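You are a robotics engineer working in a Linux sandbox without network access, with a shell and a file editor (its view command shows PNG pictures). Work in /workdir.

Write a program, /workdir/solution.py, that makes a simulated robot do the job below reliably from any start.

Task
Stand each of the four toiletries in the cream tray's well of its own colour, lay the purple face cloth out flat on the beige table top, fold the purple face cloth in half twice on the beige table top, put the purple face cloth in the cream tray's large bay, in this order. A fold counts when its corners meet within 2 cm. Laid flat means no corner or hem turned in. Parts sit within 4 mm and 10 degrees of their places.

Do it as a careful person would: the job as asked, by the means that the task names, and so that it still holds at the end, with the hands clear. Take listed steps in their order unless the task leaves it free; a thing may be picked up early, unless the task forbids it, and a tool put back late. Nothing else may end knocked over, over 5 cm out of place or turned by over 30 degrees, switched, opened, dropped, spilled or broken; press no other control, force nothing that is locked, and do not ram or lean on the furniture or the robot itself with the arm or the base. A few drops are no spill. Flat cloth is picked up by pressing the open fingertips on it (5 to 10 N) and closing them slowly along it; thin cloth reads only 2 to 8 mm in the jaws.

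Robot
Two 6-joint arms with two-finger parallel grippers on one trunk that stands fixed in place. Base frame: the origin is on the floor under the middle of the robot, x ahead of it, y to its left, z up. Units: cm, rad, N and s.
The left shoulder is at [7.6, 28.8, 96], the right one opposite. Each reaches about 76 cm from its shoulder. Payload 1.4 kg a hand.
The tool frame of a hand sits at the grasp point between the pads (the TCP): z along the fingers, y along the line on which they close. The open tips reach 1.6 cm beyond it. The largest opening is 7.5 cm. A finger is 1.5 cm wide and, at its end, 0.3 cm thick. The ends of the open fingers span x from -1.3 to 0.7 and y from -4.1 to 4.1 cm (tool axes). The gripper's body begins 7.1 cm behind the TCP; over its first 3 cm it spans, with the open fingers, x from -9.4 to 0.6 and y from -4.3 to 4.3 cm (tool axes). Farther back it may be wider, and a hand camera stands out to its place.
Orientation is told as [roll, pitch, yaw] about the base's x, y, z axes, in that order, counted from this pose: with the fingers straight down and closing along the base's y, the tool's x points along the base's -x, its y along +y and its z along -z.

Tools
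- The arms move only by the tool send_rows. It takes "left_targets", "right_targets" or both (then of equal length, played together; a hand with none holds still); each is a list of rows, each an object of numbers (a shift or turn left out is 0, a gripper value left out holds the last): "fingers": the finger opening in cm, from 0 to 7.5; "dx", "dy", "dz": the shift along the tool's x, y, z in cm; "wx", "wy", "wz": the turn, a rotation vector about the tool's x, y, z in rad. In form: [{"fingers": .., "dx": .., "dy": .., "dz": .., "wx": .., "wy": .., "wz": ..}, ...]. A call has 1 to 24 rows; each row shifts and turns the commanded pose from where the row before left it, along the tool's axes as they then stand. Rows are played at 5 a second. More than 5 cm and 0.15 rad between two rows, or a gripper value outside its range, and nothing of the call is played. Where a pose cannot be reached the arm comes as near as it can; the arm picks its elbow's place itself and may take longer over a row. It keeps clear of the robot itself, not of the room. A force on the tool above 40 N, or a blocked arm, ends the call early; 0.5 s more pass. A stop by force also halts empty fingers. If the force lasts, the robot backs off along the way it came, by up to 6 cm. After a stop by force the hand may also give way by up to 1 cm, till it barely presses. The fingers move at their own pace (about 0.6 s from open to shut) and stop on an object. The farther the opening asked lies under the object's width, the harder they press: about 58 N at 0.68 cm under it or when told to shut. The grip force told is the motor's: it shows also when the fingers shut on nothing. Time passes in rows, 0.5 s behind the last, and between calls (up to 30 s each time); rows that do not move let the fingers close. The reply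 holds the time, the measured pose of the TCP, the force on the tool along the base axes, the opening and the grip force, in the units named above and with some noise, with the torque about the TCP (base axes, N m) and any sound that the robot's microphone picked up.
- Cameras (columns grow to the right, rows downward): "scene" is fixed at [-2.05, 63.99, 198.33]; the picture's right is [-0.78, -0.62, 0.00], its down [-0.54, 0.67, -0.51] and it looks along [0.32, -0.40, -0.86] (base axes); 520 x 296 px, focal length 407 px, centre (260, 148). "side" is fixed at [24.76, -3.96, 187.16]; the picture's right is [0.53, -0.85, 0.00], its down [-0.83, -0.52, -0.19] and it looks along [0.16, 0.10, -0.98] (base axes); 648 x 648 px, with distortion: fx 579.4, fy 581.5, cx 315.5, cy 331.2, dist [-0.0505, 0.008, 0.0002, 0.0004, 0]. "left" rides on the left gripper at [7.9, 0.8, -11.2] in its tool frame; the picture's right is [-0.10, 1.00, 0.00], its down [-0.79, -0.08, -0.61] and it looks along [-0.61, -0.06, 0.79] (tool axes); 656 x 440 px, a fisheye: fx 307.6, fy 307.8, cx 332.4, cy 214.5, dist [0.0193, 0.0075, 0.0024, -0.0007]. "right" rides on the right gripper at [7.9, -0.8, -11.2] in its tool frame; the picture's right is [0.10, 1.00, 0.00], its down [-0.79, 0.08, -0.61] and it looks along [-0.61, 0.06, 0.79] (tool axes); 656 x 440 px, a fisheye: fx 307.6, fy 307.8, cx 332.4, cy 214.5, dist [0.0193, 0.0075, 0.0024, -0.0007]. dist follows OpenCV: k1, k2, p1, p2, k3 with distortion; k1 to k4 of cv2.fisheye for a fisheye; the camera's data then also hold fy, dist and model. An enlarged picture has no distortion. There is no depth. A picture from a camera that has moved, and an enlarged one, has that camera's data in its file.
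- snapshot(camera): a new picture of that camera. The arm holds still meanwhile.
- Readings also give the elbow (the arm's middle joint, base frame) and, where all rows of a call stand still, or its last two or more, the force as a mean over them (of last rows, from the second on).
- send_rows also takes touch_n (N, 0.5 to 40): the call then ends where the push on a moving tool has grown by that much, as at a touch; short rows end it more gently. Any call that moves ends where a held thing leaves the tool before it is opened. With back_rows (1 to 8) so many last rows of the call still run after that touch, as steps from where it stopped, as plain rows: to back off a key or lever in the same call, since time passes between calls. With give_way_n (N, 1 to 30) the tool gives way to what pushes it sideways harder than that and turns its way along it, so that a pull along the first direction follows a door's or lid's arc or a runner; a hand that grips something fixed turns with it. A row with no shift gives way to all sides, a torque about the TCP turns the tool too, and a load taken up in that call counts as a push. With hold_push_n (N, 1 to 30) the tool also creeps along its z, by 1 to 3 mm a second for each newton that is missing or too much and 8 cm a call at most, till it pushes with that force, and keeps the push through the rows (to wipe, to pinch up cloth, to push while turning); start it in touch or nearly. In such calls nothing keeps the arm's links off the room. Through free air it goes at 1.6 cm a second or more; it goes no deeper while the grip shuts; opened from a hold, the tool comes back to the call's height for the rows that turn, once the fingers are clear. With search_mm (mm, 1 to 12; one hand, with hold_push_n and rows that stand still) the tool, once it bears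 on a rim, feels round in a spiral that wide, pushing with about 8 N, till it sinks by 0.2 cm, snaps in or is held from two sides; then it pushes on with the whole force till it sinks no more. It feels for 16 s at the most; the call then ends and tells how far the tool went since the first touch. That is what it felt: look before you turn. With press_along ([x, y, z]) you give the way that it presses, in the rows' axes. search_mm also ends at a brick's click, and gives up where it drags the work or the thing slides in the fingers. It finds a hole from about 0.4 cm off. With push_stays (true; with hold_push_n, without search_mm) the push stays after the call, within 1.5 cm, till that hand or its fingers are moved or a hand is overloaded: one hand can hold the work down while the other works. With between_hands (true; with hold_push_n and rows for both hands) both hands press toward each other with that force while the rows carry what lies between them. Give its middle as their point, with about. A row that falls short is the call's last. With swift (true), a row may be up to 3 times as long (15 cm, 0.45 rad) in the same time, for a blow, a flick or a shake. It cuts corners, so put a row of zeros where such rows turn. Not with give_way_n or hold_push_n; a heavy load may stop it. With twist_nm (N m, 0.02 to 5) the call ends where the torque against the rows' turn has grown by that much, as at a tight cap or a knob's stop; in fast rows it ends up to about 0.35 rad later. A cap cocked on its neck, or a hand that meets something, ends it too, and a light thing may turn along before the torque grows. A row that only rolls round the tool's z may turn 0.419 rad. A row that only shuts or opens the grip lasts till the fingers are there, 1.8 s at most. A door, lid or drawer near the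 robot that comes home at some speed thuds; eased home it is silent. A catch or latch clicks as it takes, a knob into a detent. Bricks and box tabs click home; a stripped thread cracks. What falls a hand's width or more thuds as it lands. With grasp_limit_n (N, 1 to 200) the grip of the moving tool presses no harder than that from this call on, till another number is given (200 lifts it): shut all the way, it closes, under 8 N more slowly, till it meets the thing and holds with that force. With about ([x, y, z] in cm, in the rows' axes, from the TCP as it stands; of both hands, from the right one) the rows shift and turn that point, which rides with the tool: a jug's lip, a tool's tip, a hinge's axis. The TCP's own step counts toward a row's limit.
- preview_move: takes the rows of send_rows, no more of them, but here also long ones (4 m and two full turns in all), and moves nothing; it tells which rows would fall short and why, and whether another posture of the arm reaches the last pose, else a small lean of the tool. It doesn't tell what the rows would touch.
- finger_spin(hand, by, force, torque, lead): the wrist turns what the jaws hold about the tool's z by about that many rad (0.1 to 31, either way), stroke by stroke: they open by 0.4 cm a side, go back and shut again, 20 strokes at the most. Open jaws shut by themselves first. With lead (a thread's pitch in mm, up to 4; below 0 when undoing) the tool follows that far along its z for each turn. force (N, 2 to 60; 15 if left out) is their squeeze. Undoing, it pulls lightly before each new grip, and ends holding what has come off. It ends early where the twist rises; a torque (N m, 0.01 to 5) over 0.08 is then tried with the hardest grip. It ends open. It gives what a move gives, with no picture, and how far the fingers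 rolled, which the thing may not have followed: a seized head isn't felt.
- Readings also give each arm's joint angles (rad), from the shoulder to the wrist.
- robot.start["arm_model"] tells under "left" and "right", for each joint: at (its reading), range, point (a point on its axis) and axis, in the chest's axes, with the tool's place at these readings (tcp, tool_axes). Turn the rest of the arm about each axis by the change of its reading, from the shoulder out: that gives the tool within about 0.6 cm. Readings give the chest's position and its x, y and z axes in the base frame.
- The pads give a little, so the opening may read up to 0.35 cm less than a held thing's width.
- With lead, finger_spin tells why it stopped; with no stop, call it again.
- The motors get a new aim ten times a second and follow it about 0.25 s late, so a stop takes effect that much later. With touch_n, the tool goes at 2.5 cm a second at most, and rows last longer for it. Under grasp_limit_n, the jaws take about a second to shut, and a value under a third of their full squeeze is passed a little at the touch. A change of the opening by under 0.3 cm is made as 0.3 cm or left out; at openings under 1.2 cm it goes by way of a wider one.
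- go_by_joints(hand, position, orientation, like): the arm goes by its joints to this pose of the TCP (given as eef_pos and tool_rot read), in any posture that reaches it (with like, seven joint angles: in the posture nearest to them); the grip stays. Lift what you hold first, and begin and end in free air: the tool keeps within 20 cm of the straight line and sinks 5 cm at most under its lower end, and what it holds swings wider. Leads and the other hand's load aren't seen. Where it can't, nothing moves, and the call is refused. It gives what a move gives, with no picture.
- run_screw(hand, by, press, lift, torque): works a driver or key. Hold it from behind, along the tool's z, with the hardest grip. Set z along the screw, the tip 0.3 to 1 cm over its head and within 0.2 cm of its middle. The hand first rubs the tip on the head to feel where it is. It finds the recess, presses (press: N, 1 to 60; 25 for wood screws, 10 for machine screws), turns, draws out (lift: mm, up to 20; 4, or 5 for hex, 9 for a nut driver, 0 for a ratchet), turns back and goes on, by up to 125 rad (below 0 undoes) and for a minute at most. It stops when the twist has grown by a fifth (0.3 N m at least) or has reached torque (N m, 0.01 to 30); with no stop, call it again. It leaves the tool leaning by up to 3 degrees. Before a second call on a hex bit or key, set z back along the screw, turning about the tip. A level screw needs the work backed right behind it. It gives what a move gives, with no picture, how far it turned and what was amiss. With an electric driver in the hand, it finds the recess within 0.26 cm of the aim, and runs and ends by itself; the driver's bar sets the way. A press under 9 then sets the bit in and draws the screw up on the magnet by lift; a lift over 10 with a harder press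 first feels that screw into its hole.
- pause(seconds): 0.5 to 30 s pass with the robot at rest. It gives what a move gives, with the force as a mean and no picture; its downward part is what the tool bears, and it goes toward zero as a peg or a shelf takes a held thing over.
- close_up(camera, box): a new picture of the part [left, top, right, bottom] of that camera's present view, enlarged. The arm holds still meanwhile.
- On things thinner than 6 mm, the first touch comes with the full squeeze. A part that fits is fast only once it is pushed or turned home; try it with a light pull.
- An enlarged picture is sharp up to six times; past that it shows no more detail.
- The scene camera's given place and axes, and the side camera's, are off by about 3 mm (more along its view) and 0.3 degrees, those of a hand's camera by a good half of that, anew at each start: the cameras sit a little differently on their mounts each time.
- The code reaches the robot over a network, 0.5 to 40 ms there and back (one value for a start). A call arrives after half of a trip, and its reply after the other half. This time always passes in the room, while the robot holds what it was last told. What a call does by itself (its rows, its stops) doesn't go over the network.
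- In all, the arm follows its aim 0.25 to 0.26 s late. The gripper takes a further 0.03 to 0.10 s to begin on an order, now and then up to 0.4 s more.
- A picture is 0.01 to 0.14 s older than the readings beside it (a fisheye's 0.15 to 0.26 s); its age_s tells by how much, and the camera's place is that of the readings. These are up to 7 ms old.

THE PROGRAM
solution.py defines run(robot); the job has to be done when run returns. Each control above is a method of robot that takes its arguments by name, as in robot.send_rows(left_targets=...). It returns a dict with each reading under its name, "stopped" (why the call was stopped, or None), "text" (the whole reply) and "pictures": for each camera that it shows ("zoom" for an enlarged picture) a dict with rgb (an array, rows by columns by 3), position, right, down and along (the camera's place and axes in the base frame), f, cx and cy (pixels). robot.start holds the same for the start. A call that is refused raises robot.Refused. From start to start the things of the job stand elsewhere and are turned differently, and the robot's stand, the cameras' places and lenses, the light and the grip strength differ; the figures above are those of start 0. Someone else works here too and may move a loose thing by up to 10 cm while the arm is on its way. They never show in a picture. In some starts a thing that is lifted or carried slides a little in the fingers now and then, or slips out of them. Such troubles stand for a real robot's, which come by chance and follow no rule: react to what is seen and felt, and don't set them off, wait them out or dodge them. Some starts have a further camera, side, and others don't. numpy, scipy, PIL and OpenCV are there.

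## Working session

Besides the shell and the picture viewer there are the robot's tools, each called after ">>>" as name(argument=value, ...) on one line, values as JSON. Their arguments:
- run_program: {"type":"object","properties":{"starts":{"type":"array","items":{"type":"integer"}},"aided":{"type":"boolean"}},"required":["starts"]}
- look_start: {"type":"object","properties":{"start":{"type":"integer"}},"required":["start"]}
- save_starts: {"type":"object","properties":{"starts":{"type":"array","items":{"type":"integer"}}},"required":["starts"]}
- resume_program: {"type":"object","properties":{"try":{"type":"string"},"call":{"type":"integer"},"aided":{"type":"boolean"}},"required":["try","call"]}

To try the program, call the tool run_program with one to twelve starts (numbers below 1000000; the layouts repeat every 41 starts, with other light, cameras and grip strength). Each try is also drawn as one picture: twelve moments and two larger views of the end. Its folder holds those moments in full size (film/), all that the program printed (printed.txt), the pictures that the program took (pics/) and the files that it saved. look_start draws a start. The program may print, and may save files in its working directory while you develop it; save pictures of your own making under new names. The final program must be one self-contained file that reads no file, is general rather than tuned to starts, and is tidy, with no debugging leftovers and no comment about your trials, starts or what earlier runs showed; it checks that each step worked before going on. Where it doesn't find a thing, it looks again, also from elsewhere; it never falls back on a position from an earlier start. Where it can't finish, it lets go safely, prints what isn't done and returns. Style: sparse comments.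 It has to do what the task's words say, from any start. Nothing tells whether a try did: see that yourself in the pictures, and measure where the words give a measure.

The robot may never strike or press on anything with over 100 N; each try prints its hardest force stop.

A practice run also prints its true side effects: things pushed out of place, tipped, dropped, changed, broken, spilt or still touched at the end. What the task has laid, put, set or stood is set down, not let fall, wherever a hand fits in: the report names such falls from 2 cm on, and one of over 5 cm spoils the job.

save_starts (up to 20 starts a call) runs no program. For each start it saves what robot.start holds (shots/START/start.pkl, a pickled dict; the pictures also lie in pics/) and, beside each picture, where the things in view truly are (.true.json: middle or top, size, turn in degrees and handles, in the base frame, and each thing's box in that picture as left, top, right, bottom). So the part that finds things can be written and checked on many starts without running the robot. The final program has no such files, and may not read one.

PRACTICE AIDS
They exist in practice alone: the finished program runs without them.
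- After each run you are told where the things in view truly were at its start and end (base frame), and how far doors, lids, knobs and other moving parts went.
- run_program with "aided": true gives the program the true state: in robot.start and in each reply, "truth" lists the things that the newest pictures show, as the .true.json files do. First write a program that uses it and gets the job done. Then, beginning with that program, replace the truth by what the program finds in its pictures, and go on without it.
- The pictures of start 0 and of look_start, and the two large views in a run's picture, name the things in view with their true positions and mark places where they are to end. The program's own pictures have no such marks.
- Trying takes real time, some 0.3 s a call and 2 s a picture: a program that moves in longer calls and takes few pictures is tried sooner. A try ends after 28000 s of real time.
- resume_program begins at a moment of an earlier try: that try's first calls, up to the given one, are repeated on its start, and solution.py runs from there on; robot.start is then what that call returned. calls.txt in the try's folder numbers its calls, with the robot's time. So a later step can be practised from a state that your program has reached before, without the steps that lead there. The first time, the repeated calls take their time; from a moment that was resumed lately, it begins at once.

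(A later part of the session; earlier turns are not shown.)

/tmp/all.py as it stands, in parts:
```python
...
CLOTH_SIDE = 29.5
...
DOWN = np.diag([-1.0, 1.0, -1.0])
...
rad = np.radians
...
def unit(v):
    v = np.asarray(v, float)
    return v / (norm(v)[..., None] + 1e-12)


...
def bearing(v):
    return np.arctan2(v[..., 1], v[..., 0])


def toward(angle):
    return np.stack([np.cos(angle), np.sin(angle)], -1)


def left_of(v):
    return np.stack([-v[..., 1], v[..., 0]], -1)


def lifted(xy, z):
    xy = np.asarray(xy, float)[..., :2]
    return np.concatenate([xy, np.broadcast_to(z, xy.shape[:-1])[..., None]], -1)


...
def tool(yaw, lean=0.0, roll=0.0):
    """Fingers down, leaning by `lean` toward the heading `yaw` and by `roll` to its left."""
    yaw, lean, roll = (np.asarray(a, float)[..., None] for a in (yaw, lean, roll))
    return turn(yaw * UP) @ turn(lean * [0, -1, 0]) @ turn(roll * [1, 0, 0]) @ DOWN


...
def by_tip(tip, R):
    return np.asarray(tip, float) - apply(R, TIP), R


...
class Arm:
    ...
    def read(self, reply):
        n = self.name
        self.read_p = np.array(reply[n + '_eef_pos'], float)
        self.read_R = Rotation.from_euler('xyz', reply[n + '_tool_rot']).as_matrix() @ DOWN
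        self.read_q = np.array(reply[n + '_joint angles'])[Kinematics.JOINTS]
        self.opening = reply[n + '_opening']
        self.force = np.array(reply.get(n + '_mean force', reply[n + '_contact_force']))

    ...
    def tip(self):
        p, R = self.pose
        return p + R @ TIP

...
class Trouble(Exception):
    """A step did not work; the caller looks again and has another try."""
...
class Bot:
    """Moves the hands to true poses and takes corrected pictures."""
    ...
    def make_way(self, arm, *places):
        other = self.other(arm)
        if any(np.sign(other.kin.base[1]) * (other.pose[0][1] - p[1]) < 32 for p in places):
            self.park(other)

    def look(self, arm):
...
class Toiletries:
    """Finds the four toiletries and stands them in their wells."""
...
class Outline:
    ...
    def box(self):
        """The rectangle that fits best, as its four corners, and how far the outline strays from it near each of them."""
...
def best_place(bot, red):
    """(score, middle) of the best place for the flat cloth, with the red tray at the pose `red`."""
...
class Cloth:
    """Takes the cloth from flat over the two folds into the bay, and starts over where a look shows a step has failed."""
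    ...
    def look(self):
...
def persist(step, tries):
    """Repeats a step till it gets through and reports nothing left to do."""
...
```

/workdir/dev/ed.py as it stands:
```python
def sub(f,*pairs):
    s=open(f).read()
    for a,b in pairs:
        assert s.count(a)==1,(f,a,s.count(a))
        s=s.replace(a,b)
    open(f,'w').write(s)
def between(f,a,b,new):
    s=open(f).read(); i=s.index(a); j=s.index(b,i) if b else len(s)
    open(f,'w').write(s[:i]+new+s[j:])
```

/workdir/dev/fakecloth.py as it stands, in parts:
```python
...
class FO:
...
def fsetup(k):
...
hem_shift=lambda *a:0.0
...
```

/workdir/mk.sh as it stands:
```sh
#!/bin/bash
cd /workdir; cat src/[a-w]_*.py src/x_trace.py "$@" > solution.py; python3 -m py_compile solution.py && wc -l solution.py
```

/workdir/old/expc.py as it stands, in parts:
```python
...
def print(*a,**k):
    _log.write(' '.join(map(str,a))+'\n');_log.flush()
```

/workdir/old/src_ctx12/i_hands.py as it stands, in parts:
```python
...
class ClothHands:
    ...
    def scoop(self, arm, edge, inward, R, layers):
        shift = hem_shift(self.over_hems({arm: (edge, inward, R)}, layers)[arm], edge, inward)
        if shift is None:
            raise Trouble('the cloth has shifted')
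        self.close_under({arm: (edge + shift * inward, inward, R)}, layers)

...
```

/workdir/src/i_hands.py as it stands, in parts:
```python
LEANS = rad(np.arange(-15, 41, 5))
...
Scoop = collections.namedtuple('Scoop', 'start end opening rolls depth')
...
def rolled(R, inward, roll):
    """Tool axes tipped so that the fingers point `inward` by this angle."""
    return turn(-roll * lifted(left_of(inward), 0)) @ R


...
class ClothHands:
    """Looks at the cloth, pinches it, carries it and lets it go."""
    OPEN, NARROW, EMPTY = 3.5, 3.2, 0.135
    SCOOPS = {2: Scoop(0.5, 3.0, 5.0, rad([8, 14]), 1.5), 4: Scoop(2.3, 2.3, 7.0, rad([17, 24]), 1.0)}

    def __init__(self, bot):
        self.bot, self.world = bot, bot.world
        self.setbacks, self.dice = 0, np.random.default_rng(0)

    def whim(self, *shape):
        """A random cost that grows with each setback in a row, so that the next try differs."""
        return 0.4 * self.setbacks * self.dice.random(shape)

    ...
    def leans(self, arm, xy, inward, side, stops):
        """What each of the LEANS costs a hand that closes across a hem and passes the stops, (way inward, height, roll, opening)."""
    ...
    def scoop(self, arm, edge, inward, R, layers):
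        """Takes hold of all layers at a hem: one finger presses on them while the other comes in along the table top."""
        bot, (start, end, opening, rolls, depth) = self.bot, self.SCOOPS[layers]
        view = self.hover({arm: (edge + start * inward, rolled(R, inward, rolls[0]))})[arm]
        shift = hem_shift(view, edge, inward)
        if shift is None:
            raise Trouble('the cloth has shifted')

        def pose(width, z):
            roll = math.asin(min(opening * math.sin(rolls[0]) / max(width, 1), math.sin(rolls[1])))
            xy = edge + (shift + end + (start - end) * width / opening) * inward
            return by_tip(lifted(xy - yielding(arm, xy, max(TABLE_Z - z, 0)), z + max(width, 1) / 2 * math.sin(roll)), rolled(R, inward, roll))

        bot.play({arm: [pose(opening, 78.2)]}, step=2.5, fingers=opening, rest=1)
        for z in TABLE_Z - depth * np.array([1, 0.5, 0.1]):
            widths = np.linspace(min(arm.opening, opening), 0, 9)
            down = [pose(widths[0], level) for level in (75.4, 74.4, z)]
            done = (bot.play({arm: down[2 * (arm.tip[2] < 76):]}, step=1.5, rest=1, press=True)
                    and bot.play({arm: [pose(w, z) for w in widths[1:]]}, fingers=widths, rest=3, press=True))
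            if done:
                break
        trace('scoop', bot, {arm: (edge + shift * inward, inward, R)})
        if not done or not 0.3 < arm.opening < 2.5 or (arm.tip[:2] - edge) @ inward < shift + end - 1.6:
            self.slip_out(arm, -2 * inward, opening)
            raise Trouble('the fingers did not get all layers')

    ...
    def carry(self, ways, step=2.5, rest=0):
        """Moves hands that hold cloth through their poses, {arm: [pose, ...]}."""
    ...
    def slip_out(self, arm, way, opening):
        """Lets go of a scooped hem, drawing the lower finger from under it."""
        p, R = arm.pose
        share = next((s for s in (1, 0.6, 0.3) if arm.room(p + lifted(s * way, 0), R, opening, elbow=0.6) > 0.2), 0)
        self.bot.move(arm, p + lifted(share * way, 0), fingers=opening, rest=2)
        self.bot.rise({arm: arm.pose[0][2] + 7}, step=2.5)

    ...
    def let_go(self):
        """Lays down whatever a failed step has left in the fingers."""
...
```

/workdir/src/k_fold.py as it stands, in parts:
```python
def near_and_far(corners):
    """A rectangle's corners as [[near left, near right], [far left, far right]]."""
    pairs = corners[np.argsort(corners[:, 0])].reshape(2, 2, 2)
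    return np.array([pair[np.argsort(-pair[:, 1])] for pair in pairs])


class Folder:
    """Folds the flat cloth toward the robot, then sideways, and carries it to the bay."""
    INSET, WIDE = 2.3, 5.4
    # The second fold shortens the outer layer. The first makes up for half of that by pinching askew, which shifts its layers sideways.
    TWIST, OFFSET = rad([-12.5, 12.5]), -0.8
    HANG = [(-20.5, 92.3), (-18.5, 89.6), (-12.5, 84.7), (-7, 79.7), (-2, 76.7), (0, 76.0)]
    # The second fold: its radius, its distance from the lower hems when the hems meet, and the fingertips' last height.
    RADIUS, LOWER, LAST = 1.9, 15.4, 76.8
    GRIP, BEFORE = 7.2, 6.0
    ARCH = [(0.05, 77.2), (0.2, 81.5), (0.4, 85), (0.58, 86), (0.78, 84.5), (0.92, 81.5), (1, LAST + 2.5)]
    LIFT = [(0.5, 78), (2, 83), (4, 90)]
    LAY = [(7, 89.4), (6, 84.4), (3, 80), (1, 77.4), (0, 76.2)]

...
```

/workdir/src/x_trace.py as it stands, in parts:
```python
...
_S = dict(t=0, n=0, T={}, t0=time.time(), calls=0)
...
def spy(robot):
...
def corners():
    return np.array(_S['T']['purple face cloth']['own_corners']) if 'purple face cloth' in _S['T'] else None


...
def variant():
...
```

```bash
cd /workdir; cat dev/f3.py; python3 - <<'E'
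import re,glob,ast
rows=[]
for f in sorted(glob.glob('runs/07[12]*/log.txt')):
    mids=[]
    for l in open(f):
        if ' MID ' in l: mids.append(ast.literal_eval(l[l.index('[('):l.index(')]')+2]))
        if ' FOLD 1' in l and len(mids)>=2:
            r=ast.literal_eval(l.split('FOLD 1')[1].split('hems')[0].strip())
            s=f[5:17]
            for k in (0,1): rows.append((mids[-1][k][4],mids[-2][k][2],mids[-1][k][0],mids[-1][k][6],r[k][0],r[k][1],s))
            mids=[]
for r in sorted(rows,key=lambda r:(r[5]>0,r[2],r[0])):print('tip %5.2f aim %5.2f %s op %.2f u %4.1f v %4.1f %s'%r)
E
```

```text
import sys,re,glob,ast
import numpy as np
for f in sorted(sum([glob.glob('/workdir/runs/%s*/log.txt'%p) for p in sys.argv[1:]],[])):
    L=open(f).read().split('\n');lo=[];f1=None
    for l in L:
        if ' shape ' in l: sh=[float(x) for x in re.search(r'\[(.*?)\]',l)[1].split()]
        if ' FOLD 1' in l: f1=np.array(ast.literal_eval(l.split('FOLD 1')[1].split('hems')[0].strip()))[:,:2].tolist();lo=[]
        if ' SCOOP' in l and not lo: sc=ast.literal_eval(l[l.index('[('):l.index(')]')+2])[0]
        if ' LOWER' in l: t=ast.literal_eval(l[l.index('[('):l.index(')]')+2])[0];lo.append((t[1],t[2],round(float(l.split('hem')[1].split()[0]),1)))
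        if ' FOLD 2' in l and lo:
            a=np.array(ast.literal_eval(l.split('L2..4')[1].split('spread')[0].strip()))
            print(f.split('start')[1][:3],sc[:5],lo,'a %.1f e %.1f b %.1f'%(a[0,1],a[1,1]-a[0,1],a[1,1]-a[2,1]),'u',a[:,0],'sh',sh);lo=[]
tip -0.86 aim -0.97 l op 0.78 u -2.6 v -0.5 071_start277
tip -0.70 aim -0.70 l op 0.61 u -1.0 v -1.6 072_start305
tip -0.64 aim -0.71 l op 0.72 u -0.9 v -1.8 071_start277
tip -0.64 aim -0.73 l op 0.76 u -0.5 v -1.8 071_start279
tip -0.52 aim -0.47 l op 0.57 u -1.1 v -1.2 071_start257
tip -0.47 aim -0.34 l op 0.55 u -1.2 v -1.2 071_start252
tip -0.35 aim -0.72 l op 0.40 u -0.5 v -1.7 071_start258
tip -0.17 aim -0.42 l op 0.50 u -1.0 v -1.4 072_start307
tip -0.13 aim -0.66 l op 0.65 u -1.2 v -1.6 072_start309
tip -0.06 aim -0.13 l op 0.35 u -1.5 v -1.1 071_start275
tip -1.18 aim -0.97 r op 0.41 u  1.1 v -1.6 072_start305
tip -0.82 aim -0.60 r op 0.42 u -0.3 v -1.0 071_start257
tip -0.79 aim -0.52 r op 0.43 u -0.4 v -1.2 071_start252
tip -0.78 aim -0.68 r op 0.65 u -0.5 v -1.3 072_start307
tip -0.69 aim -0.65 r op 0.40 u  1.0 v -1.7 071_start258
tip -0.69 aim -0.95 r op 0.75 u  1.1 v -1.8 072_start309
tip -0.67 aim -0.32 r op 0.63 u -3.4 v -0.4 071_start277
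tip -0.67 aim -0.55 r op 0.46 u  0.4 v -2.1 071_start279
tip -0.62 aim -0.32 r op 0.72 u -0.1 v -2.1 071_start277
tip -0.54 aim -0.58 r op 0.59 u  0.2 v -0.8 071_start275
tip -1.34 aim -1.00 l op 0.42 u  1.1 v  1.5 072_start310
tip -1.02 aim -0.94 l op 0.42 u  0.7 v  1.0 072_start310
tip -1.01 aim -0.76 l op 0.43 u  0.8 v  1.3 072_start301
tip -1.01 aim -1.06 l op 0.74 u  2.1 v  1.9 072_start303
tip -1.00 aim -0.64 l op 0.42 u -0.7 v  0.8 072_start304
tip -0.96 aim -0.87 l op 0.46 u -0.5 v  0.3 072_start310
tip -0.85 aim -0.55 l op 0.89 u -0.3 v  0.2 071_start282
tip -0.70 aim -0.89 l op 0.69 u  1.7 v  1.9 072_start303
tip -0.70 aim -0.71 l op 0.41 u -0.6 v  1.3 072_start306
tip -0.69 aim -0.46 l op 0.69 u -5.7 v  0.6 071_start282
tip -0.60 aim -0.67 l op 0.46 u -5.5 v  1.6 072_start303
tip -0.53 aim -0.48 l op 0.70 u -0.8 v  1.5 071_start274
tip -0.48 aim -0.25 l op 0.64 u -0.3 v  1.0 071_start256
tip -1.13 aim -1.02 r op 0.60 u -6.3 v  1.2 072_start303
tip -1.00 aim -0.98 r op 0.69 u  0.2 v  1.8 072_start303
tip -0.79 aim -0.77 r op 0.41 u -0.3 v  0.6 071_start256
tip -0.79 aim -0.79 r op 0.66 u -3.9 v  0.8 071_start282
tip -0.77 aim -0.69 r op 0.73 u  0.9 v  0.3 072_start310
tip -0.69 aim -0.68 r op 0.71 u  0.5 v  0.9 072_start310
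tip -0.67 aim -0.71 r op 0.46 u -0.8 v  1.9 072_start303
tip -0.54 aim -0.92 r op 0.59 u  2.4 v  0.3 071_start282
tip -0.53 aim -0.90 r op 0.58 u -1.1 v  1.9 071_start274
tip -0.51 aim -0.52 r op 0.38 u -0.8 v  0.8 072_start304
tip -0.40 aim -0.89 r op 0.73 u  2.1 v  1.4 072_start301
tip -0.16 aim -0.34 r op 0.39 u -0.8 v  1.1 072_start306
tip  0.05 aim -0.31 r op 0.38 u -1.2 v  1.6 072_start310
```

```bash
cd /workdir; export OMP_NUM_THREADS=1; cp -r src old/src_ctx18a; cat > /tmp/e.py <<'E'
exec(open('dev/ed.py').read())
sub('src/k_fold.py',("rad([-12.5, 12.5]), -0.8","rad([-12.5, 12.5]), -0.6"))
sub('src/i_hands.py',
("""        shift = hem_shift(view, edge, inward)
        if shift is None:
            raise Trouble('the cloth has shifted')
""","""        hems = [(edge, inward)]
        if self.AT_CORNER and layers == 4:
            a, b = toward(bearing(inward) + rad([45, -45]))
            hems = [(edge + 6 * a, b), (edge + 6 * b, a)]
        shifts = [hem_shift(view, *hem) for hem in hems]
        if None in shifts:
            raise Trouble('the cloth has shifted')
        edge = edge + sum(shift * way for shift, (_, way) in zip(shifts, hems))
"""),
("edge + (shift + end + (start - end) * width / opening) * inward","edge + (end + (start - end) * width / opening) * inward"),
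("{arm: (edge + shift * inward, inward, R)}","{arm: (edge, inward, R)}"),
("@ inward < shift + end - 1.6","@ inward < end - 1.6"),
("    OPEN, NARROW, EMPTY = 3.5, 3.2, 0.135\n","    OPEN, NARROW, EMPTY = 3.5, 3.2, 0.135\n    AT_CORNER = False\n"))
E
python3 /tmp/e.py; cat > src/y_cloth.py <<'E'


SC = dict(C1=Scoop(2.5, 3.8, 7.0, rad([17, 24]), 1.0), C2=Scoop(2.7, 5.2, 7.0, rad([17, 24]), 1.0), E1=Scoop(2.3, 2.9, 7.0, rad([17, 24]), 1.0))


def stack_trial(cloth, kind):
    bot, hands, folder = cloth.bot, cloth.hands, cloth.folder
    o = cloth.look(); q = near_and_far(o.box()[0]); mid = q.mean((0, 1))
    say('STACK', kind, 'area', o.area / CLOTH_SIDE ** 2, *fold2(cloth.side))
    if kind is None:
        return
    sc = hands.SCOOPS[4] = SC[kind]
    opn, loop = q[:, 1 - cloth.side], q[:, cloth.side]
    hands.AT_CORNER = kind[0] == 'C'
    if kind[0] == 'E':
        along = unit(loop[0] - opn[0]); edge = opn[0] + 4.2 * along
        inward = left_of(along) * np.sign(left_of(along) @ (mid - edge))
        lift, lay = [(0.5, 78), (2, 83), (4, 90), (5, 96)], [(7.5, 91.5), (6.5, 85.5), (3.3, 80.3), (1, 77.4), (0, 76.2)]
    else:
        edge = opn[0]; inward = unit(unit(loop[0] - opn[0]) + unit(opn[1] - opn[0]))
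        lift, lay = [(0.5, 78), (2, 83), (5, 90), (7, 97)], [(9, 93.5), (8, 87), (4, 81), (1.3, 77.6), (0, 76.2)]
    stops = [(sc.start, z, sc.rolls[0], sc.opening) for z in (75.5, 81)] + [(sc.end + s, z, sc.rolls[1], 1) for s, z in lift[:3] + [(-3, 76)]]
    options = []
    for arm, side in itertools.product(bot.arms, (1, -1)):
        c = hands.leans(arm, edge, inward, side, stops)
        options.append((c.min() + 0.3 * (arm is bot.right), arm, tool(bearing(inward) + side * np.pi / 2, LEANS[c.argmin()])))
    cost, arm, R = min(options, key=lambda x: x[0])
    say('PLAN', arm.name, [round(float(x[0]), 2) for x in options], edge, inward)
    if not np.isfinite(cost):
        raise Trouble('no plan')
    bot.make_way(arm, edge)
    hands.scoop(arm, edge, inward, R, 4)
    at, R = arm.tip[:2], rolled(R, inward, max(sc.rolls[1], rad(30)))
    end = at + (sc.start + sc.opening / 2 - sc.end) * 0.5 * inward + [(33.5 - edge[0]) * 0.7, 0]
    hands.carry({arm: [by_tip(lifted(at + s * inward, z), R) for s, z in lift]}, 3.0, 4)
    bot.look(arm)
    say(' HUNG', 'view', _S['n'], (corners() - arm.tip).round(1).tolist(), {a: b for a, b in _S['T']['purple face cloth'].items() if a in ('centre', 'size', 'corners')})
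    hands.carry({arm: [by_tip(lifted(end + s * inward, z - 0.4), R) for s, z in lay]}, 2.0, 1)
    say(' DOWN', (corners() - arm.tip).round(1).tolist())
    hands.slip_out(arm, -3 * inward, 5.0)
    cloth.centre = end + 5 * inward


def run(robot):
    spy(robot)
    k = variant()
    say('VARIANT', k)
    try:
        bot = Bot(robot)
        toiletries = Toiletries(bot)
        persist(toiletries.survey, 3)
        bot.world.berth = 0.5
        cloth = Cloth(bot, np.median(toiletries.cloth, 0) if len(toiletries.cloth) else None)
        cloth.tray.slides = 9
        real = cloth.even
        cloth.even = lambda o: real(o) or True
        while _S['t'] < (260 if cloth.folds else 215) and cloth.folds < 2:
            persist(cloth.step, 1)
        if cloth.folds == 2:
            trials = ['C1', 'C2', 'E1'] if k % 2 else ['C2', 'C1', 'E1']
            for j in range(8):
                if _S['t'] < 275:
                    persist(lambda: stack_trial(cloth, trials[(j + 2 * (k % 5 == 4)) % 3]), 1)
                    cloth.hands.let_go()
            stack_trial(cloth, None)
        cloth.hands.let_go()
    except Exception:
        print(traceback.format_exc()[-600:])
    print(_S['t'], _S['calls'], round(time.time() - _S['t0']))
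E
./mk.sh src/y_cloth.py; rm -rf view/lock*; cat > dev/fakelab.py <<'E'
src=open('/workdir/dev/fakecloth.py').read().split("if __name__=='__main__':")
exec(src[0])
exec(open('/workdir/src/y_cloth.py').read().split('def run')[0])
say=lambda *a:print(*a) if a[0]=='PLAN' else None
fold2=lambda s:[];corners=lambda:np.zeros((4,3));_S=dict(n=0,T={'purple face cloth':{}})
for k in (6,28,11):
  for side in (0,1):
    for kind in SC:
        rb,bot,l=fsetup(k);W=bot.world;cl=Cloth(bot,None);p=best_place(bot,W.pose('red'))[1];cl.side=side
        o=FO(np.array([[-1,-1],[1,-1],[1,1],[-1,1]])*7.8+[39,p[1]+(7 if side else -7)]);cl.look=lambda:o
        try:stack_trial(cl,kind);print(k,side,kind,rb.t)
        except Trouble as e:print(k,side,kind,e)
E
cd dev; python3 fakelab.py
```

```text
2840 solution.py
PLAN right [inf, inf, 0.94, 0.78] [ 31.2 -14.8] [0.71 0.71]
6 0 C1 18.700000000000003
PLAN left [inf, 0.67, 0.85, 0.78] [ 31.2 -14.8] [0.71 0.71]
6 0 C2 23.400000000000002
PLAN left [inf, 0.45, 0.71, inf] [ 31.2 -10.6] [ 1. -0.]
6 0 E1 23.200000000000003
PLAN left [0.65, 0.64, inf, inf] [31.2 14.8] [ 0.71 -0.71]
6 1 C1 21.700000000000003
PLAN left [0.65, 0.55, 0.97, inf] [31.2 14.8] [ 0.71 -0.71]
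6 1 C2 21.500000000000004
PLAN left [inf, 0.41, 0.75, inf] [31.2 10.6] [1. 0.]
6 1 E1 20.500000000000004
PLAN right [inf, inf, inf, 0.74] [ 31.2 -22.8] [0.71 0.71]
28 0 C1 19.100000000000005
PLAN right [inf, 1.04, 0.89, 0.74] [ 31.2 -22.8] [0.71 0.71]
28 0 C2 19.100000000000005
PLAN right [inf, 0.79, 0.75, 0.88] [ 31.2 -18.6] [1. 0.]
28 0 E1 20.500000000000004
PLAN left [0.56, 0.61, 0.69, inf] [31.2  6.8] [ 0.71 -0.71]
28 1 C1 19.500000000000004
PLAN left [0.56, 0.52, 0.69, inf] [31.2  6.8] [ 0.71 -0.71]
28 1 C2 21.1
PLAN left [inf, 0.39, 0.68, inf] [31.2  2.6] [1. 0.]
28 1 E1 20.700000000000003
PLAN right [inf, inf, 0.93, 0.79] [ 31.2 -12.3] [0.71 0.71]
11 0 C1 18.700000000000003
PLAN left [inf, 0.58, 0.84, 0.79] [ 31.2 -12.3] [0.71 0.71]
11 0 C2 23.000000000000004
PLAN left [inf, 0.37, 0.71, inf] [31.2 -8.1] [ 1. -0.]
11 0 E1 23.000000000000004
PLAN left [0.47, 0.65, inf, inf] [31.2 17.3] [ 0.71 -0.71]
11 1 C1 18.500000000000004
PLAN left [0.47, 0.56, 1.06, inf] [31.2 17.3] [ 0.71 -0.71]
11 1 C2 18.500000000000004
PLAN left [1.13, 0.42, 0.83, inf] [31.2 13.1] [1. 0.]
11 1 E1 20.100000000000005
```

>>> run_program(starts=[334,338,339,340,356,357,359,361,362,363], aided=true)

```text
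start 334: the program ran to its end; ended at 305 s after 170 calls; force stops 8, the hardest at 40 N; side effects: none; picture: runs/073_start334/film.png
truly, at the start (base frame, cm): cream shower kit tray middle [43.0, 37.5, 75.7], turned -79.0 degrees; shower gel bottle middle [40.8, -32.5, 79.8], turned -90.0 degrees; shampoo bottle middle [40.9, -24.5, 79.3], turned -90.0 degrees; hand cream jar middle [32.9, -24.4, 76.9], turned -90.0 degrees; deodorant stick middle [32.8, -32.4, 78.1], turned -90.0 degrees; purple face cloth middle [61.6, -26.5, 75.9], its own corners [[61.2, -25.7, 74.2], [68.8, -16.4, 74.3], [60.4, -35.8, 74.3], [46.8, -27.6, 74.4]], 36% lying open; beige table top top [59.5, 18.0, 74.0], turned -90.0 degrees; cream tray's large bay top [42.2, 41.7, 74.4], turned -79.0 degrees; red toiletry tray middle [36.9, -28.5, 74.6], turned -90.0 degrees; glass cleaner spray middle [42.8, -59.0, 99.0], turned -6.0 degrees; glass cleaner trigger middle [39.4, -58.6, 108.2], turned to -0.0 degrees (shut 0.0, open 20.0); sanitiser trigger middle [52.4, -57.8, 108.2], turned to -0.0 degrees (shut 0.0, open 20.0); sanitiser spray middle [55.8, -58.1, 99.0], turned -5.0 degrees
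truly, at the end (base frame, cm): cream shower kit tray middle [43.0, 37.5, 75.7], turned -79.0 degrees; shower gel bottle middle [40.8, -32.5, 79.8], turned -90.0 degrees; shampoo bottle middle [40.9, -24.5, 79.3], turned -90.0 degrees; hand cream jar middle [32.9, -24.4, 76.9], turned -90.0 degrees; deodorant stick middle [32.8, -32.4, 78.1], turned -90.0 degrees; purple face cloth middle [41.0, 8.3, 75.8], its own corners [[38.0, 15.9, 75.3], [34.4, 13.8, 76.8], [36.1, 14.9, 76.5], [36.0, 14.9, 74.3]], 24% lying open; beige table top top [59.5, 18.0, 74.0], turned -90.0 degrees; cream tray's large bay top [42.2, 41.7, 74.4], turned -79.0 degrees; red toiletry tray middle [36.9, -28.5, 74.6], turned -90.0 degrees
truly, parts that move: glass cleaner trigger turns from 0 (shut) to 20 (open) degrees: -0 at the start, -0 to -0 on the way, -0 at the end; sanitiser trigger turns from 0 (shut) to 20 (open) degrees: -0 at the start, -0 to -0 on the way, -0 at the end; descaler trigger turns from 0 (shut) to 20 (open) degrees: -0 at the start, -0 to -0 on the way, -0 at the end; bathroom cleaner trigger turns from 0 (shut) to 20 (open) degrees: -0 at the start, -0 to -0 on the way, -0 at the end; degreaser trigger turns from 0 (shut) to 20 (open) degrees: -0 at the start, -0 to -0 on the way, -0 at the end
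304.5 170 806

start 338: the program ran to its end; ended at 218 s after 129 calls; force stops 0; side effects: none; picture: runs/073_start338/film.png
truly, at the start (base frame, cm): cream shower kit tray middle [42.9, 34.6, 75.7], turned -81.0 degrees; shower gel bottle middle [38.7, -31.9, 79.8], turned -73.0 degrees; shampoo bottle middle [36.4, -24.3, 79.3], turned -73.0 degrees; hand cream jar middle [28.7, -26.6, 76.9], turned -73.0 degrees; deodorant stick middle [31.0, -34.3, 78.1], turned -73.0 degrees; purple face cloth middle [59.4, -23.6, 75.9], its own corners [[60.0, -22.0, 74.3], [72.5, -20.6, 74.3], [53.2, -33.4, 74.3], [46.2, -14.2, 74.4]], 40% lying open; beige table top top [59.5, 18.0, 74.0], turned -90.0 degrees; cream tray's large bay top [42.3, 38.9, 74.4], turned -81.0 degrees; red toiletry tray middle [33.7, -29.3, 74.6], turned -73.0 degrees; glass cleaner spray middle [42.8, -59.0, 99.0], turned -6.0 degrees; sanitiser trigger middle [52.4, -57.8, 108.2], turned to -0.0 degrees (shut 0.0, open 20.0); sanitiser spray middle [55.8, -58.1, 99.0], turned -5.0 degrees
truly, at the end (base frame, cm): cream shower kit tray middle [42.9, 34.6, 75.7], turned -81.0 degrees; shower gel bottle middle [38.7, -31.9, 79.8], turned -73.0 degrees; shampoo bottle middle [36.4, -24.3, 79.3], turned -73.0 degrees; hand cream jar middle [28.7, -26.6, 76.9], turned -73.0 degrees; deodorant stick middle [31.0, -34.3, 78.1], turned -73.0 degrees; purple face cloth middle [38.9, -3.1, 75.4], its own corners [[45.6, -12.1, 74.9], [46.8, -1.7, 74.3], [51.2, -7.1, 75.1], [32.9, 12.4, 74.8]], 42% lying open; beige table top top [59.5, 18.0, 74.0], turned -90.0 degrees; cream tray's large bay top [42.3, 38.9, 74.4], turned -81.0 degrees; red toiletry tray middle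 [33.7, -29.3, 74.6], turned -73.0 degrees; leaflet middle [75.3, 24.0, 87.3], turned -98.0 degrees
truly, parts that move: sanitiser trigger turns from 0 (shut) to 20 (open) degrees: -0 at the start, -0 to -0 on the way, -0 at the end; glass cleaner trigger turns from 0 (shut) to 20 (open) degrees: -0 at the start, -0 to -0 on the way, -0 at the end; descaler trigger turns from 0 (shut) to 20 (open) degrees: -0 at the start, -0 to -0 on the way, -0 at the end; bathroom cleaner trigger turns from 0 (shut) to 20 (open) degrees: -0 at the start, -0 to -0 on the way, -0 at the end
217.9 129 611

start 339: the program ran to its end; ended at 287 s after 157 calls; force stops 0; side effects: none; picture: runs/073_start339/film.png
truly, at the start (base frame, cm): cream shower kit tray middle [48.0, 39.6, 75.7], turned 6.0 degrees; shower gel bottle middle [39.3, -31.5, 79.8], turned -101.0 degrees; shampoo bottle middle [40.9, -23.6, 79.3], turned -101.0 degrees; hand cream jar middle [33.1, -22.1, 76.9], turned -101.0 degrees; deodorant stick middle [31.5, -29.9, 78.1], turned -101.0 degrees; purple face cloth middle [64.1, -28.3, 75.8], its own corners [[64.4, -27.1, 74.2], [75.4, -22.6, 74.3], [61.1, -39.6, 73.5], [48.7, -23.3, 74.4]], 38% lying open; beige table top top [64.5, 23.0, 74.0], turned -90.0 degrees; cream tray's large bay top [43.7, 39.2, 74.4], turned 6.0 degrees; glass cleaner trigger middle [44.4, -53.6, 108.2], turned to -0.0 degrees (shut 0.0, open 20.0); glass cleaner spray middle [47.8, -54.0, 99.0], turned -6.0 degrees; descaler trigger middle [45.1, -64.2, 108.2], turned to -0.0 degrees (shut 0.0, open 20.0); descaler spray middle [48.4, -63.5, 99.0], turned 13.0 degrees; red toiletry tray middle [36.2, -26.8, 74.6], turned -101.0 degrees;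 sanitiser spray middle [60.8, -53.1, 99.0], turned -5.0 degrees; toilet gel bottle middle [49.7, -73.9, 97.4], turned 15.0 degrees; degreaser trigger middle [58.0, -62.6, 108.2], turned to -0.0 degrees (shut 0.0, open 20.0)
truly, at the end (base frame, cm): cream shower kit tray middle [48.0, 39.6, 75.7], turned 6.0 degrees; shower gel bottle middle [39.3, -31.5, 79.8], turned -101.0 degrees; shampoo bottle middle [40.9, -23.6, 79.3], turned -101.0 degrees; hand cream jar middle [33.1, -22.1, 76.9], turned -101.0 degrees; deodorant stick middle [31.5, -29.9, 78.1], turned -101.0 degrees; purple face cloth middle [44.0, -9.3, 76.1], its own corners [[36.8, -10.3, 75.3], [40.3, -11.7, 75.4], [50.4, -7.6, 74.3], [36.2, -2.2, 74.3]], 24% lying open; beige table top top [64.5, 23.0, 74.0], turned -90.0 degrees; cream tray's large bay top [43.7, 39.2, 74.4], turned 6.0 degrees; red toiletry tray middle [36.2, -26.8, 74.6], turned -101.0 degrees; glass cleaner trigger middle [44.4, -53.6, 108.2], turned to -0.0 degrees (shut 0.0, open 20.0); glass cleaner spray middle [47.8, -54.0, 99.0], turned -6.0 degrees; sanitiser trigger middle [57.4, -52.8, 108.2], turned to -0.0 degrees (shut 0.0, open 20.0); sanitiser spray middle [60.8, -53.1, 99.0], turned -5.0 degrees; descaler spray middle [48.4, -63.5, 99.0], turned 13.0 degrees
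truly, parts that move: glass cleaner trigger turns from 0 (shut) to 20 (open) degrees: -0 at the start, -0 to -0 on the way, -0 at the end; descaler trigger turns from 0 (shut) to 20 (open) degrees: -0 at the start, -0 to -0 on the way, -0 at the end; degreaser trigger turns from 0 (shut) to 20 (open) degrees: -0 at the start, -0 to -0 on the way, -0 at the end; sanitiser trigger turns from 0 (shut) to 20 (open) degrees: -0 at the start, -0 to -0 on the way, -0 at the end; bathroom cleaner trigger turns from 0 (shut) to 20 (open) degrees: -0 at the start, -0 to -0 on the way, -0 at the end
287.3 157 837

start 340: the program ran to its end; ended at 236 s after 132 calls; force stops 0; side effects: none; picture: runs/073_start340/film.png
truly, at the start (base frame, cm): cream shower kit tray middle [37.9, 51.9, 75.7], turned 9.0 degrees; shower gel bottle middle [34.0, -19.5, 79.8], turned -94.0 degrees; shampoo bottle middle [34.5, -11.5, 79.3], turned -94.0 degrees; hand cream jar middle [26.5, -11.0, 76.9], turned -94.0 degrees; deodorant stick middle [26.0, -19.0, 78.1], turned -94.0 degrees; purple face cloth middle [56.8, -11.8, 75.7], its own corners [[56.4, -10.2, 74.3], [66.5, -3.2, 74.3], [50.0, -18.2, 74.3], [41.3, -11.9, 74.5]], 39% lying open; beige table top top [54.5, 33.0, 74.0], turned -90.0 degrees; cream tray's large bay top [33.6, 51.2, 74.4], turned 9.0 degrees; red toiletry tray middle [30.2, -15.3, 74.6], turned -94.0 degrees; glass cleaner spray middle [37.8, -44.0, 99.0], turned -6.0 degrees; glass cleaner trigger middle [34.4, -43.6, 108.2], turned to -0.0 degrees (shut 0.0, open 20.0); leaflet middle [72.2, 35.8, 87.3], turned -82.0 degrees
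truly, at the end (base frame, cm): cream shower kit tray middle [37.9, 51.9, 75.7], turned 9.0 degrees; shower gel bottle middle [34.0, -19.5, 79.8], turned -94.0 degrees; shampoo bottle middle [34.5, -11.5, 79.3], turned -94.0 degrees; hand cream jar middle [26.5, -11.0, 76.9], turned -94.0 degrees; deodorant stick middle [26.0, -19.0, 78.1], turned -94.0 degrees; purple face cloth middle [40.0, 13.5, 74.6], its own corners [[52.9, -2.0, 74.7], [26.7, -1.1, 74.8], [26.6, 27.0, 74.3], [53.3, 24.9, 76.0]], 89% lying open; beige table top top [54.5, 33.0, 74.0], turned -90.0 degrees; cream tray's large bay top [33.6, 51.2, 74.4], turned 9.0 degrees; red toiletry tray middle [30.2, -15.3, 74.6], turned -94.0 degrees; leaflet middle [72.2, 35.8, 87.3], turned -82.0 degrees
truly, parts that move: glass cleaner trigger turns from 0 (shut) to 20 (open) degrees: -0 at the start, -0 to -0 on the way, -0 at the end; sanitiser trigger turns from 0 (shut) to 20 (open) degrees: -0 at the start, -0 to -0 on the way, -0 at the end; degreaser trigger turns from 0 (shut) to 20 (open) degrees: -0 at the start, -0 to -0 on the way, -0 at the end; bathroom cleaner trigger turns from 0 (shut) to 20 (open) degrees: -0 at the start, -0 to -0 on the way, -0 at the end; descaler trigger turns from 0 (shut) to 20 (open) degrees: -0 at the start, -0 to -0 on the way, -0 at the end
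236.3 132 604

start 356: the program ran to its end; ended at 300 s after 165 calls; force stops 0; side effects: none; picture: runs/073_start356/film.png
truly, at the start (base frame, cm): cream shower kit tray middle [46.8, 28.7, 75.7], turned -80.0 degrees; shower gel bottle middle [41.1, -41.6, 79.8], turned -87.0 degrees; shampoo bottle middle [40.7, -33.6, 79.3], turned -87.0 degrees; hand cream jar middle [32.7, -34.0, 76.9], turned -87.0 degrees; deodorant stick middle [33.1, -42.0, 78.1], turned -87.0 degrees; purple face cloth middle [67.5, -27.9, 75.9], its own corners [[68.3, -27.4, 74.2], [79.7, -24.4, 74.3], [61.7, -36.2, 74.3], [54.3, -20.8, 74.4]], 34% lying open; beige table top top [64.5, 13.0, 74.0], turned -90.0 degrees; cream tray's large bay top [46.0, 32.9, 74.4], turned -80.0 degrees; red toiletry tray middle [36.9, -37.8, 74.6], turned -87.0 degrees
truly, at the end (base frame, cm): cream shower kit tray middle [46.8, 28.7, 75.7], turned -80.0 degrees; shower gel bottle middle [41.1, -41.6, 79.8], turned -87.0 degrees; shampoo bottle middle [40.7, -33.6, 79.3], turned -87.0 degrees; hand cream jar middle [32.7, -34.0, 76.9], turned -87.0 degrees; deodorant stick middle [33.1, -42.0, 78.1], turned -87.0 degrees; purple face cloth middle [43.1, -6.4, 75.7], its own corners [[38.5, -0.4, 75.0], [35.6, -2.2, 74.3], [36.9, -0.3, 75.9], [38.5, -0.5, 75.7]], 24% lying open; beige table top top [64.5, 13.0, 74.0], turned -90.0 degrees; cream tray's large bay top [46.0, 32.9, 74.4], turned -80.0 degrees; red toiletry tray middle [36.9, -37.8, 74.6], turned -87.0 degrees
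truly, parts that move: glass cleaner trigger turns from 0 (shut) to 20 (open) degrees: -0 at the start, -0 to -0 on the way, -0 at the end; sanitiser trigger turns from 0 (shut) to 20 (open) degrees: -0 at the start, -0 to -0 on the way, -0 at the end; degreaser trigger turns from 0 (shut) to 20 (open) degrees: -0 at the start, -0 to -0 on the way, -0 at the end; bathroom cleaner trigger turns from 0 (shut) to 20 (open) degrees: -0 at the start, -0 to -0 on the way, -0 at the end; descaler trigger turns from 0 (shut) to 20 (open) degrees: -0 at the start, -0 to -0 on the way, -0 at the end
300.0 165 873

start 357: the program ran to its end; ended at 291 s after 153 calls; force stops 3, the hardest at 40 N; side effects: none; picture: runs/073_start357/film.png
truly, at the start (base frame, cm): cream shower kit tray middle [36.1, 52.0, 75.7], turned -80.0 degrees; shower gel bottle middle [30.1, -16.9, 79.8], turned -92.0 degrees; shampoo bottle middle [30.4, -8.9, 79.3], turned -92.0 degrees; hand cream jar middle [22.4, -8.7, 76.9], turned -92.0 degrees; deodorant stick middle [22.1, -16.6, 78.1], turned -92.0 degrees; purple face cloth middle [55.7, -5.7, 76.0], its own corners [[55.8, -4.8, 74.3], [66.9, -1.1, 74.3], [49.0, -18.3, 74.3], [42.4, 0.3, 74.4]], 35% lying open; beige table top top [54.5, 33.0, 74.0], turned -90.0 degrees; cream tray's large bay top [35.3, 56.2, 74.4], turned -80.0 degrees; red toiletry tray middle [26.2, -12.8, 74.6], turned -92.0 degrees; glass cleaner spray middle [37.8, -44.0, 99.0], turned -6.0 degrees; leaflet middle [71.3, 33.0, 87.3], turned -85.0 degrees; sanitiser spray middle [50.8, -43.1, 99.0], turned -5.0 degrees
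truly, at the end (base frame, cm): cream shower kit tray middle [36.1, 52.0, 75.7], turned -80.0 degrees; shower gel bottle middle [30.1, -16.9, 79.8], turned -92.0 degrees; shampoo bottle middle [30.4, -8.9, 79.3], turned -92.0 degrees; hand cream jar middle [22.4, -8.7, 76.9], turned -92.0 degrees; deodorant stick middle [22.1, -16.6, 78.1], turned -92.0 degrees; purple face cloth middle [41.8, 8.7, 75.7], its own corners [[33.4, 3.1, 74.3], [38.0, 0.5, 76.1], [39.8, 0.3, 77.0], [37.2, 1.3, 77.7]], 27% lying open; beige table top top [54.5, 33.0, 74.0], turned -90.0 degrees; cream tray's large bay top [35.3, 56.2, 74.4], turned -80.0 degrees; red toiletry tray middle [26.2, -12.8, 74.6], turned -92.0 degrees; glass cleaner trigger middle [34.4, -43.6, 108.2], turned to -0.0 degrees (shut 0.0, open 20.0); glass cleaner spray middle [37.8, -44.0, 99.0], turned -6.0 degrees; sanitiser spray middle [50.8, -43.1, 99.0], turned -5.0 degrees
truly, parts that move: sanitiser trigger turns from 0 (shut) to 20 (open) degrees: -0 at the start, -0 to -0 on the way, -0 at the end; glass cleaner trigger turns from 0 (shut) to 20 (open) degrees: -0 at the start, -0 to -0 on the way, -0 at the end; degreaser trigger turns from 0 (shut) to 20 (open) degrees: -0 at the start, -0 to -0 on the way, -0 at the end; bathroom cleaner trigger turns from 0 (shut) to 20 (open) degrees: -0 at the start, -0 to -0 on the way, -0 at the end; descaler trigger turns from 0 (shut) to 20 (open) degrees: -0 at the start, -0 to -0 on the way, -0 at the end
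290.8 153 770

start 359: the program ran to its end; ended at 278 s after 163 calls; force stops 1, the hardest at 40 N; side effects: none; picture: runs/073_start359/film.png
truly, at the start (base frame, cm): cream shower kit tray middle [45.7, 47.8, 75.7], turned -4.0 degrees; shower gel bottle middle [44.1, -23.3, 79.8], turned -85.0 degrees; shampoo bottle middle [43.4, -15.3, 79.3], turned -85.0 degrees; hand cream jar middle [35.4, -16.1, 76.9], turned -85.0 degrees; deodorant stick middle [36.2, -24.0, 78.1], turned -85.0 degrees; purple face cloth middle [63.7, -15.6, 76.0], its own corners [[64.1, -15.1, 74.3], [75.5, -12.0, 74.3], [56.8, -24.5, 74.3], [51.2, -6.9, 74.4]], 37% lying open; beige table top top [64.5, 28.0, 74.0], turned -90.0 degrees; cream tray's large bay top [41.4, 48.1, 74.4], turned -4.0 degrees; glass cleaner spray middle [47.8, -49.0, 99.0], turned -6.0 degrees; descaler trigger middle [45.1, -59.2, 108.2], turned to -0.0 degrees (shut 0.0, open 20.0); descaler spray middle [48.4, -58.5, 99.0], turned 13.0 degrees; toilet gel bottle middle [49.7, -68.9, 97.4], turned 15.0 degrees; sanitiser spray middle [60.8, -48.1, 99.0], turned -5.0 degrees; degreaser trigger middle [58.0, -57.6, 108.2], turned to -0.0 degrees (shut 0.0, open 20.0); degreaser spray middle [61.4, -57.6, 99.0], turned 0.0 degrees; red toiletry tray middle [39.8, -19.7, 74.6], turned -85.0 degrees
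truly, at the end (base frame, cm): cream shower kit tray middle [45.7, 47.8, 75.7], turned -4.0 degrees; shower gel bottle middle [44.1, -23.3, 79.8], turned -85.0 degrees; shampoo bottle middle [43.4, -15.3, 79.3], turned -85.0 degrees; hand cream jar middle [35.4, -16.1, 76.9], turned -85.0 degrees; deodorant stick middle [36.2, -24.0, 78.1], turned -85.0 degrees; purple face cloth middle [40.3, -1.1, 75.1], its own corners [[37.7, -9.1, 75.6], [35.7, -11.6, 74.4], [39.5, -12.0, 75.6], [42.1, -9.2, 75.7]], 32% lying open; beige table top top [64.5, 28.0, 74.0], turned -90.0 degrees; cream tray's large bay top [41.4, 48.1, 74.4], turned -4.0 degrees; red toiletry tray middle [39.8, -19.7, 74.6], turned -85.0 degrees; glass cleaner spray middle [47.8, -49.0, 99.0], turned -6.0 degrees; sanitiser trigger middle [57.4, -47.8, 108.2], turned to -0.0 degrees (shut 0.0, open 20.0); sanitiser spray middle [60.8, -48.1, 99.0], turned -5.0 degrees
truly, parts that move: descaler trigger turns from 0 (shut) to 20 (open) degrees: -0 at the start, -0 to -0 on the way, -0 at the end; degreaser trigger turns from 0 (shut) to 20 (open) degrees: -0 at the start, -0 to -0 on the way, -0 at the end; sanitiser trigger turns from 0 (shut) to 20 (open) degrees: -0 at the start, -0 to -0 on the way, -0 at the end; glass cleaner trigger turns from 0 (shut) to 20 (open) degrees: -0 at the start, -0 to -0 on the way, -0 at the end; bathroom cleaner trigger turns from 0 (shut) to 20 (open) degrees: -0 at the start, -0 to -0 on the way, -0 at the end
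277.9 163 788

start 361: the program ran to its end; ended at 304 s after 167 calls; force stops 2, the hardest at 40 N; side effects: none; picture: runs/073_start361/film.png
truly, at the start (base frame, cm): cream shower kit tray middle [41.9, 42.3, 75.7], turned 73.0 degrees; shower gel bottle middle [34.7, -25.3, 79.8], turned -96.0 degrees; shampoo bottle middle [35.6, -17.3, 79.3], turned -96.0 degrees; hand cream jar middle [27.6, -16.5, 76.9], turned -96.0 degrees; deodorant stick middle [26.8, -24.5, 78.1], turned -96.0 degrees; purple face cloth middle [62.0, -15.3, 76.1], its own corners [[62.0, -15.1, 74.2], [73.0, -12.3, 74.3], [56.4, -25.1, 74.3], [49.7, -7.8, 74.4]], 33% lying open; beige table top top [59.5, 28.0, 74.0], turned -90.0 degrees; cream tray's large bay top [40.6, 38.1, 74.4], turned 73.0 degrees; red toiletry tray middle [31.2, -20.9, 74.6], turned -96.0 degrees; glass cleaner trigger middle [39.4, -48.6, 108.2], turned to -0.0 degrees (shut 0.0, open 20.0); glass cleaner spray middle [42.8, -49.0, 99.0], turned -6.0 degrees; sanitiser trigger middle [52.4, -47.8, 108.2], turned to -0.0 degrees (shut 0.0, open 20.0); sanitiser spray middle [55.8, -48.1, 99.0], turned -5.0 degrees
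truly, at the end (base frame, cm): cream shower kit tray middle [41.9, 42.3, 75.7], turned 73.0 degrees; shower gel bottle middle [34.7, -25.3, 79.8], turned -96.0 degrees; shampoo bottle middle [42.3, -14.2, 76.4], turned -61.0 degrees; hand cream jar middle [27.6, -16.5, 76.9], turned -96.0 degrees; deodorant stick middle [26.8, -24.5, 78.1], turned -96.0 degrees; purple face cloth middle [44.6, -1.4, 76.1], its own corners [[56.4, 2.6, 74.6], [37.2, -3.1, 74.3], [35.9, -5.7, 74.3], [37.4, -6.9, 75.4]], 29% lying open; beige table top top [59.5, 28.0, 74.0], turned -90.0 degrees; cream tray's large bay top [40.6, 38.1, 74.4], turned 73.0 degrees; red toiletry tray middle [31.2, -20.9, 74.6], turned -96.0 degrees; glass cleaner trigger middle [39.4, -48.6, 108.2], turned to -0.0 degrees (shut 0.0, open 20.0); glass cleaner spray middle [42.8, -49.0, 99.0], turned -6.0 degrees; sanitiser trigger middle [52.4, -47.8, 108.2], turned to -0.0 degrees (shut 0.0, open 20.0); sanitiser spray middle [55.8, -48.1, 99.0], turned -5.0 degrees; descaler spray middle [43.4, -58.5, 99.0], turned 13.0 degrees; descaler trigger middle [40.1, -59.2, 108.2], turned to -0.0 degrees (shut 0.0, open 20.0); bathroom cleaner trigger middle [65.4, -46.7, 108.2], turned to -0.0 degrees (shut 0.0, open 20.0)
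truly, parts that move: glass cleaner trigger turns from 0 (shut) to 20 (open) degrees: -0 at the start, -0 to -0 on the way, -0 at the end; sanitiser trigger turns from 0 (shut) to 20 (open) degrees: -0 at the start, -0 to -0 on the way, -0 at the end; descaler trigger turns from 0 (shut) to 20 (open) degrees: -0 at the start, -0 to -0 on the way, -0 at the end; degreaser trigger turns from 0 (shut) to 20 (open) degrees: -0 at the start, -0 to -0 on the way, -0 at the end; bathroom cleaner trigger turns from 0 (shut) to 20 (open) degrees: -0 at the start, -0 to -0 on the way, -0 at the end
303.5 167 862

start 362: the program ran to its end; ended at 237 s after 130 calls; force stops 0; side effects: none; picture: runs/073_start362/film.png
truly, at the start (base frame, cm): cream shower kit tray middle [35.6, 52.6, 75.7], turned -101.0 degrees; shower gel bottle middle [33.5, -17.8, 79.8], turned -97.0 degrees; shampoo bottle middle [34.4, -9.8, 79.3], turned -97.0 degrees; hand cream jar middle [26.5, -8.9, 76.9], turned -97.0 degrees; deodorant stick middle [25.5, -16.8, 78.1], turned -97.0 degrees; purple face cloth middle [63.5, -13.7, 75.9], its own corners [[63.9, -13.5, 74.3], [71.0, -3.7, 74.3], [65.4, -26.5, 74.3], [48.8, -15.8, 74.4]], 37% lying open; beige table top top [54.5, 33.0, 74.0], turned -90.0 degrees; cream tray's large bay top [36.4, 56.8, 74.4], turned -101.0 degrees; red toiletry tray middle [30.0, -13.3, 74.6], turned -97.0 degrees; glass cleaner spray middle [37.8, -44.0, 99.0], turned -6.0 degrees; glass cleaner trigger middle [34.4, -43.6, 108.2], turned to -0.0 degrees (shut 0.0, open 20.0); sanitiser trigger middle [47.4, -42.8, 108.2], turned to -0.0 degrees (shut 0.0, open 20.0); sanitiser spray middle [50.8, -43.1, 99.0], turned -5.0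 degrees
truly, at the end (base frame, cm): cream shower kit tray middle [35.6, 52.6, 75.7], turned -101.0 degrees; shower gel bottle middle [33.5, -17.8, 79.8], turned -97.0 degrees; shampoo bottle middle [34.4, -9.8, 79.3], turned -96.0 degrees; hand cream jar middle [26.5, -8.9, 76.9], turned -97.0 degrees; deodorant stick middle [25.5, -16.8, 78.1], turned -97.0 degrees; purple face cloth middle [37.3, 16.6, 74.4], its own corners [[53.9, 4.0, 74.3], [24.9, 0.6, 74.3], [22.7, 29.5, 74.7], [49.1, 33.3, 74.4]], 97% lying open; beige table top top [54.5, 33.0, 74.0], turned -90.0 degrees; cream tray's large bay top [36.4, 56.8, 74.4], turned -101.0 degrees; red toiletry tray middle [30.0, -13.3, 74.6], turned -97.0 degrees; leaflet middle [71.8, 29.4, 87.3], turned -88.0 degrees
truly, parts that move: glass cleaner trigger turns from 0 (shut) to 20 (open) degrees: -0 at the start, -0 to -0 on the way, -0 at the end; sanitiser trigger turns from 0 (shut) to 20 (open) degrees: -0 at the start, -0 to -0 on the way, -0 at the end; bathroom cleaner trigger turns from 0 (shut) to 20 (open) degrees: -0 at the start, -0 to -0 on the way, -0 at the end; degreaser trigger turns from 0 (shut) to 20 (open) degrees: -0 at the start, -0 to -0 on the way, -0 at the end
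237.1 130 545

start 363: the program ran to its end; ended at 232 s after 142 calls; force stops 0; side effects: none; picture: runs/073_start363/film.png
truly, at the start (base frame, cm): cream shower kit tray middle [39.2, 40.5, 75.7], turned -92.0 degrees; shower gel bottle middle [36.5, -30.9, 79.8], turned -109.0 degrees; shampoo bottle middle [39.0, -23.3, 79.3], turned -109.0 degrees; hand cream jar middle [31.4, -20.8, 76.9], turned -109.0 degrees; deodorant stick middle [28.9, -28.3, 78.1], turned -109.0 degrees; purple face cloth middle [58.8, -30.9, 75.8], its own corners [[58.9, -29.1, 74.3], [70.1, -24.6, 74.3], [53.0, -39.1, 74.3], [43.4, -26.6, 74.4]], 40% lying open; beige table top top [59.5, 18.0, 74.0], turned -90.0 degrees; cream tray's large bay top [39.4, 44.8, 74.4], turned -92.0 degrees; red toiletry tray middle [34.0, -25.8, 74.6], turned -109.0 degrees
truly, at the end (base frame, cm): cream shower kit tray middle [39.2, 40.5, 75.7], turned -92.0 degrees; shower gel bottle middle [36.5, -30.9, 79.8], turned -109.0 degrees; shampoo bottle middle [39.0, -23.3, 79.3], turned -109.0 degrees; hand cream jar middle [31.4, -20.8, 76.9], turned -109.0 degrees; deodorant stick middle [28.9, -28.3, 78.1], turned -109.0 degrees; purple face cloth middle [35.5, 2.2, 75.0], its own corners [[25.5, 1.6, 75.3], [53.3, 7.9, 76.7], [29.2, 17.6, 74.3], [29.2, 0.1, 74.2]], 49% lying open; beige table top top [59.5, 18.0, 74.0], turned -90.0 degrees; cream tray's large bay top [39.4, 44.8, 74.4], turned -92.0 degrees; red toiletry tray middle [34.0, -25.8, 74.6], turned -109.0 degrees
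truly, parts that move: glass cleaner trigger turns from 0 (shut) to 20 (open) degrees: -0 at the start, -0 to -0 on the way, -0 at the end; sanitiser trigger turns from 0 (shut) to 20 (open) degrees: -0 at the start, -0 to -0 on the way, -0 at the end; descaler trigger turns from 0 (shut) to 20 (open) degrees: -0 at the start, -0 to -0 on the way, -0 at the end; degreaser trigger turns from 0 (shut) to 20 (open) degrees: -0 at the start, -0 to -0 on the way, -0 at the end; bathroom cleaner trigger turns from 0 (shut) to 20 (open) degrees: -0 at the start, -0 to -0 on the way, -0 at the end
232.4 142 670
```

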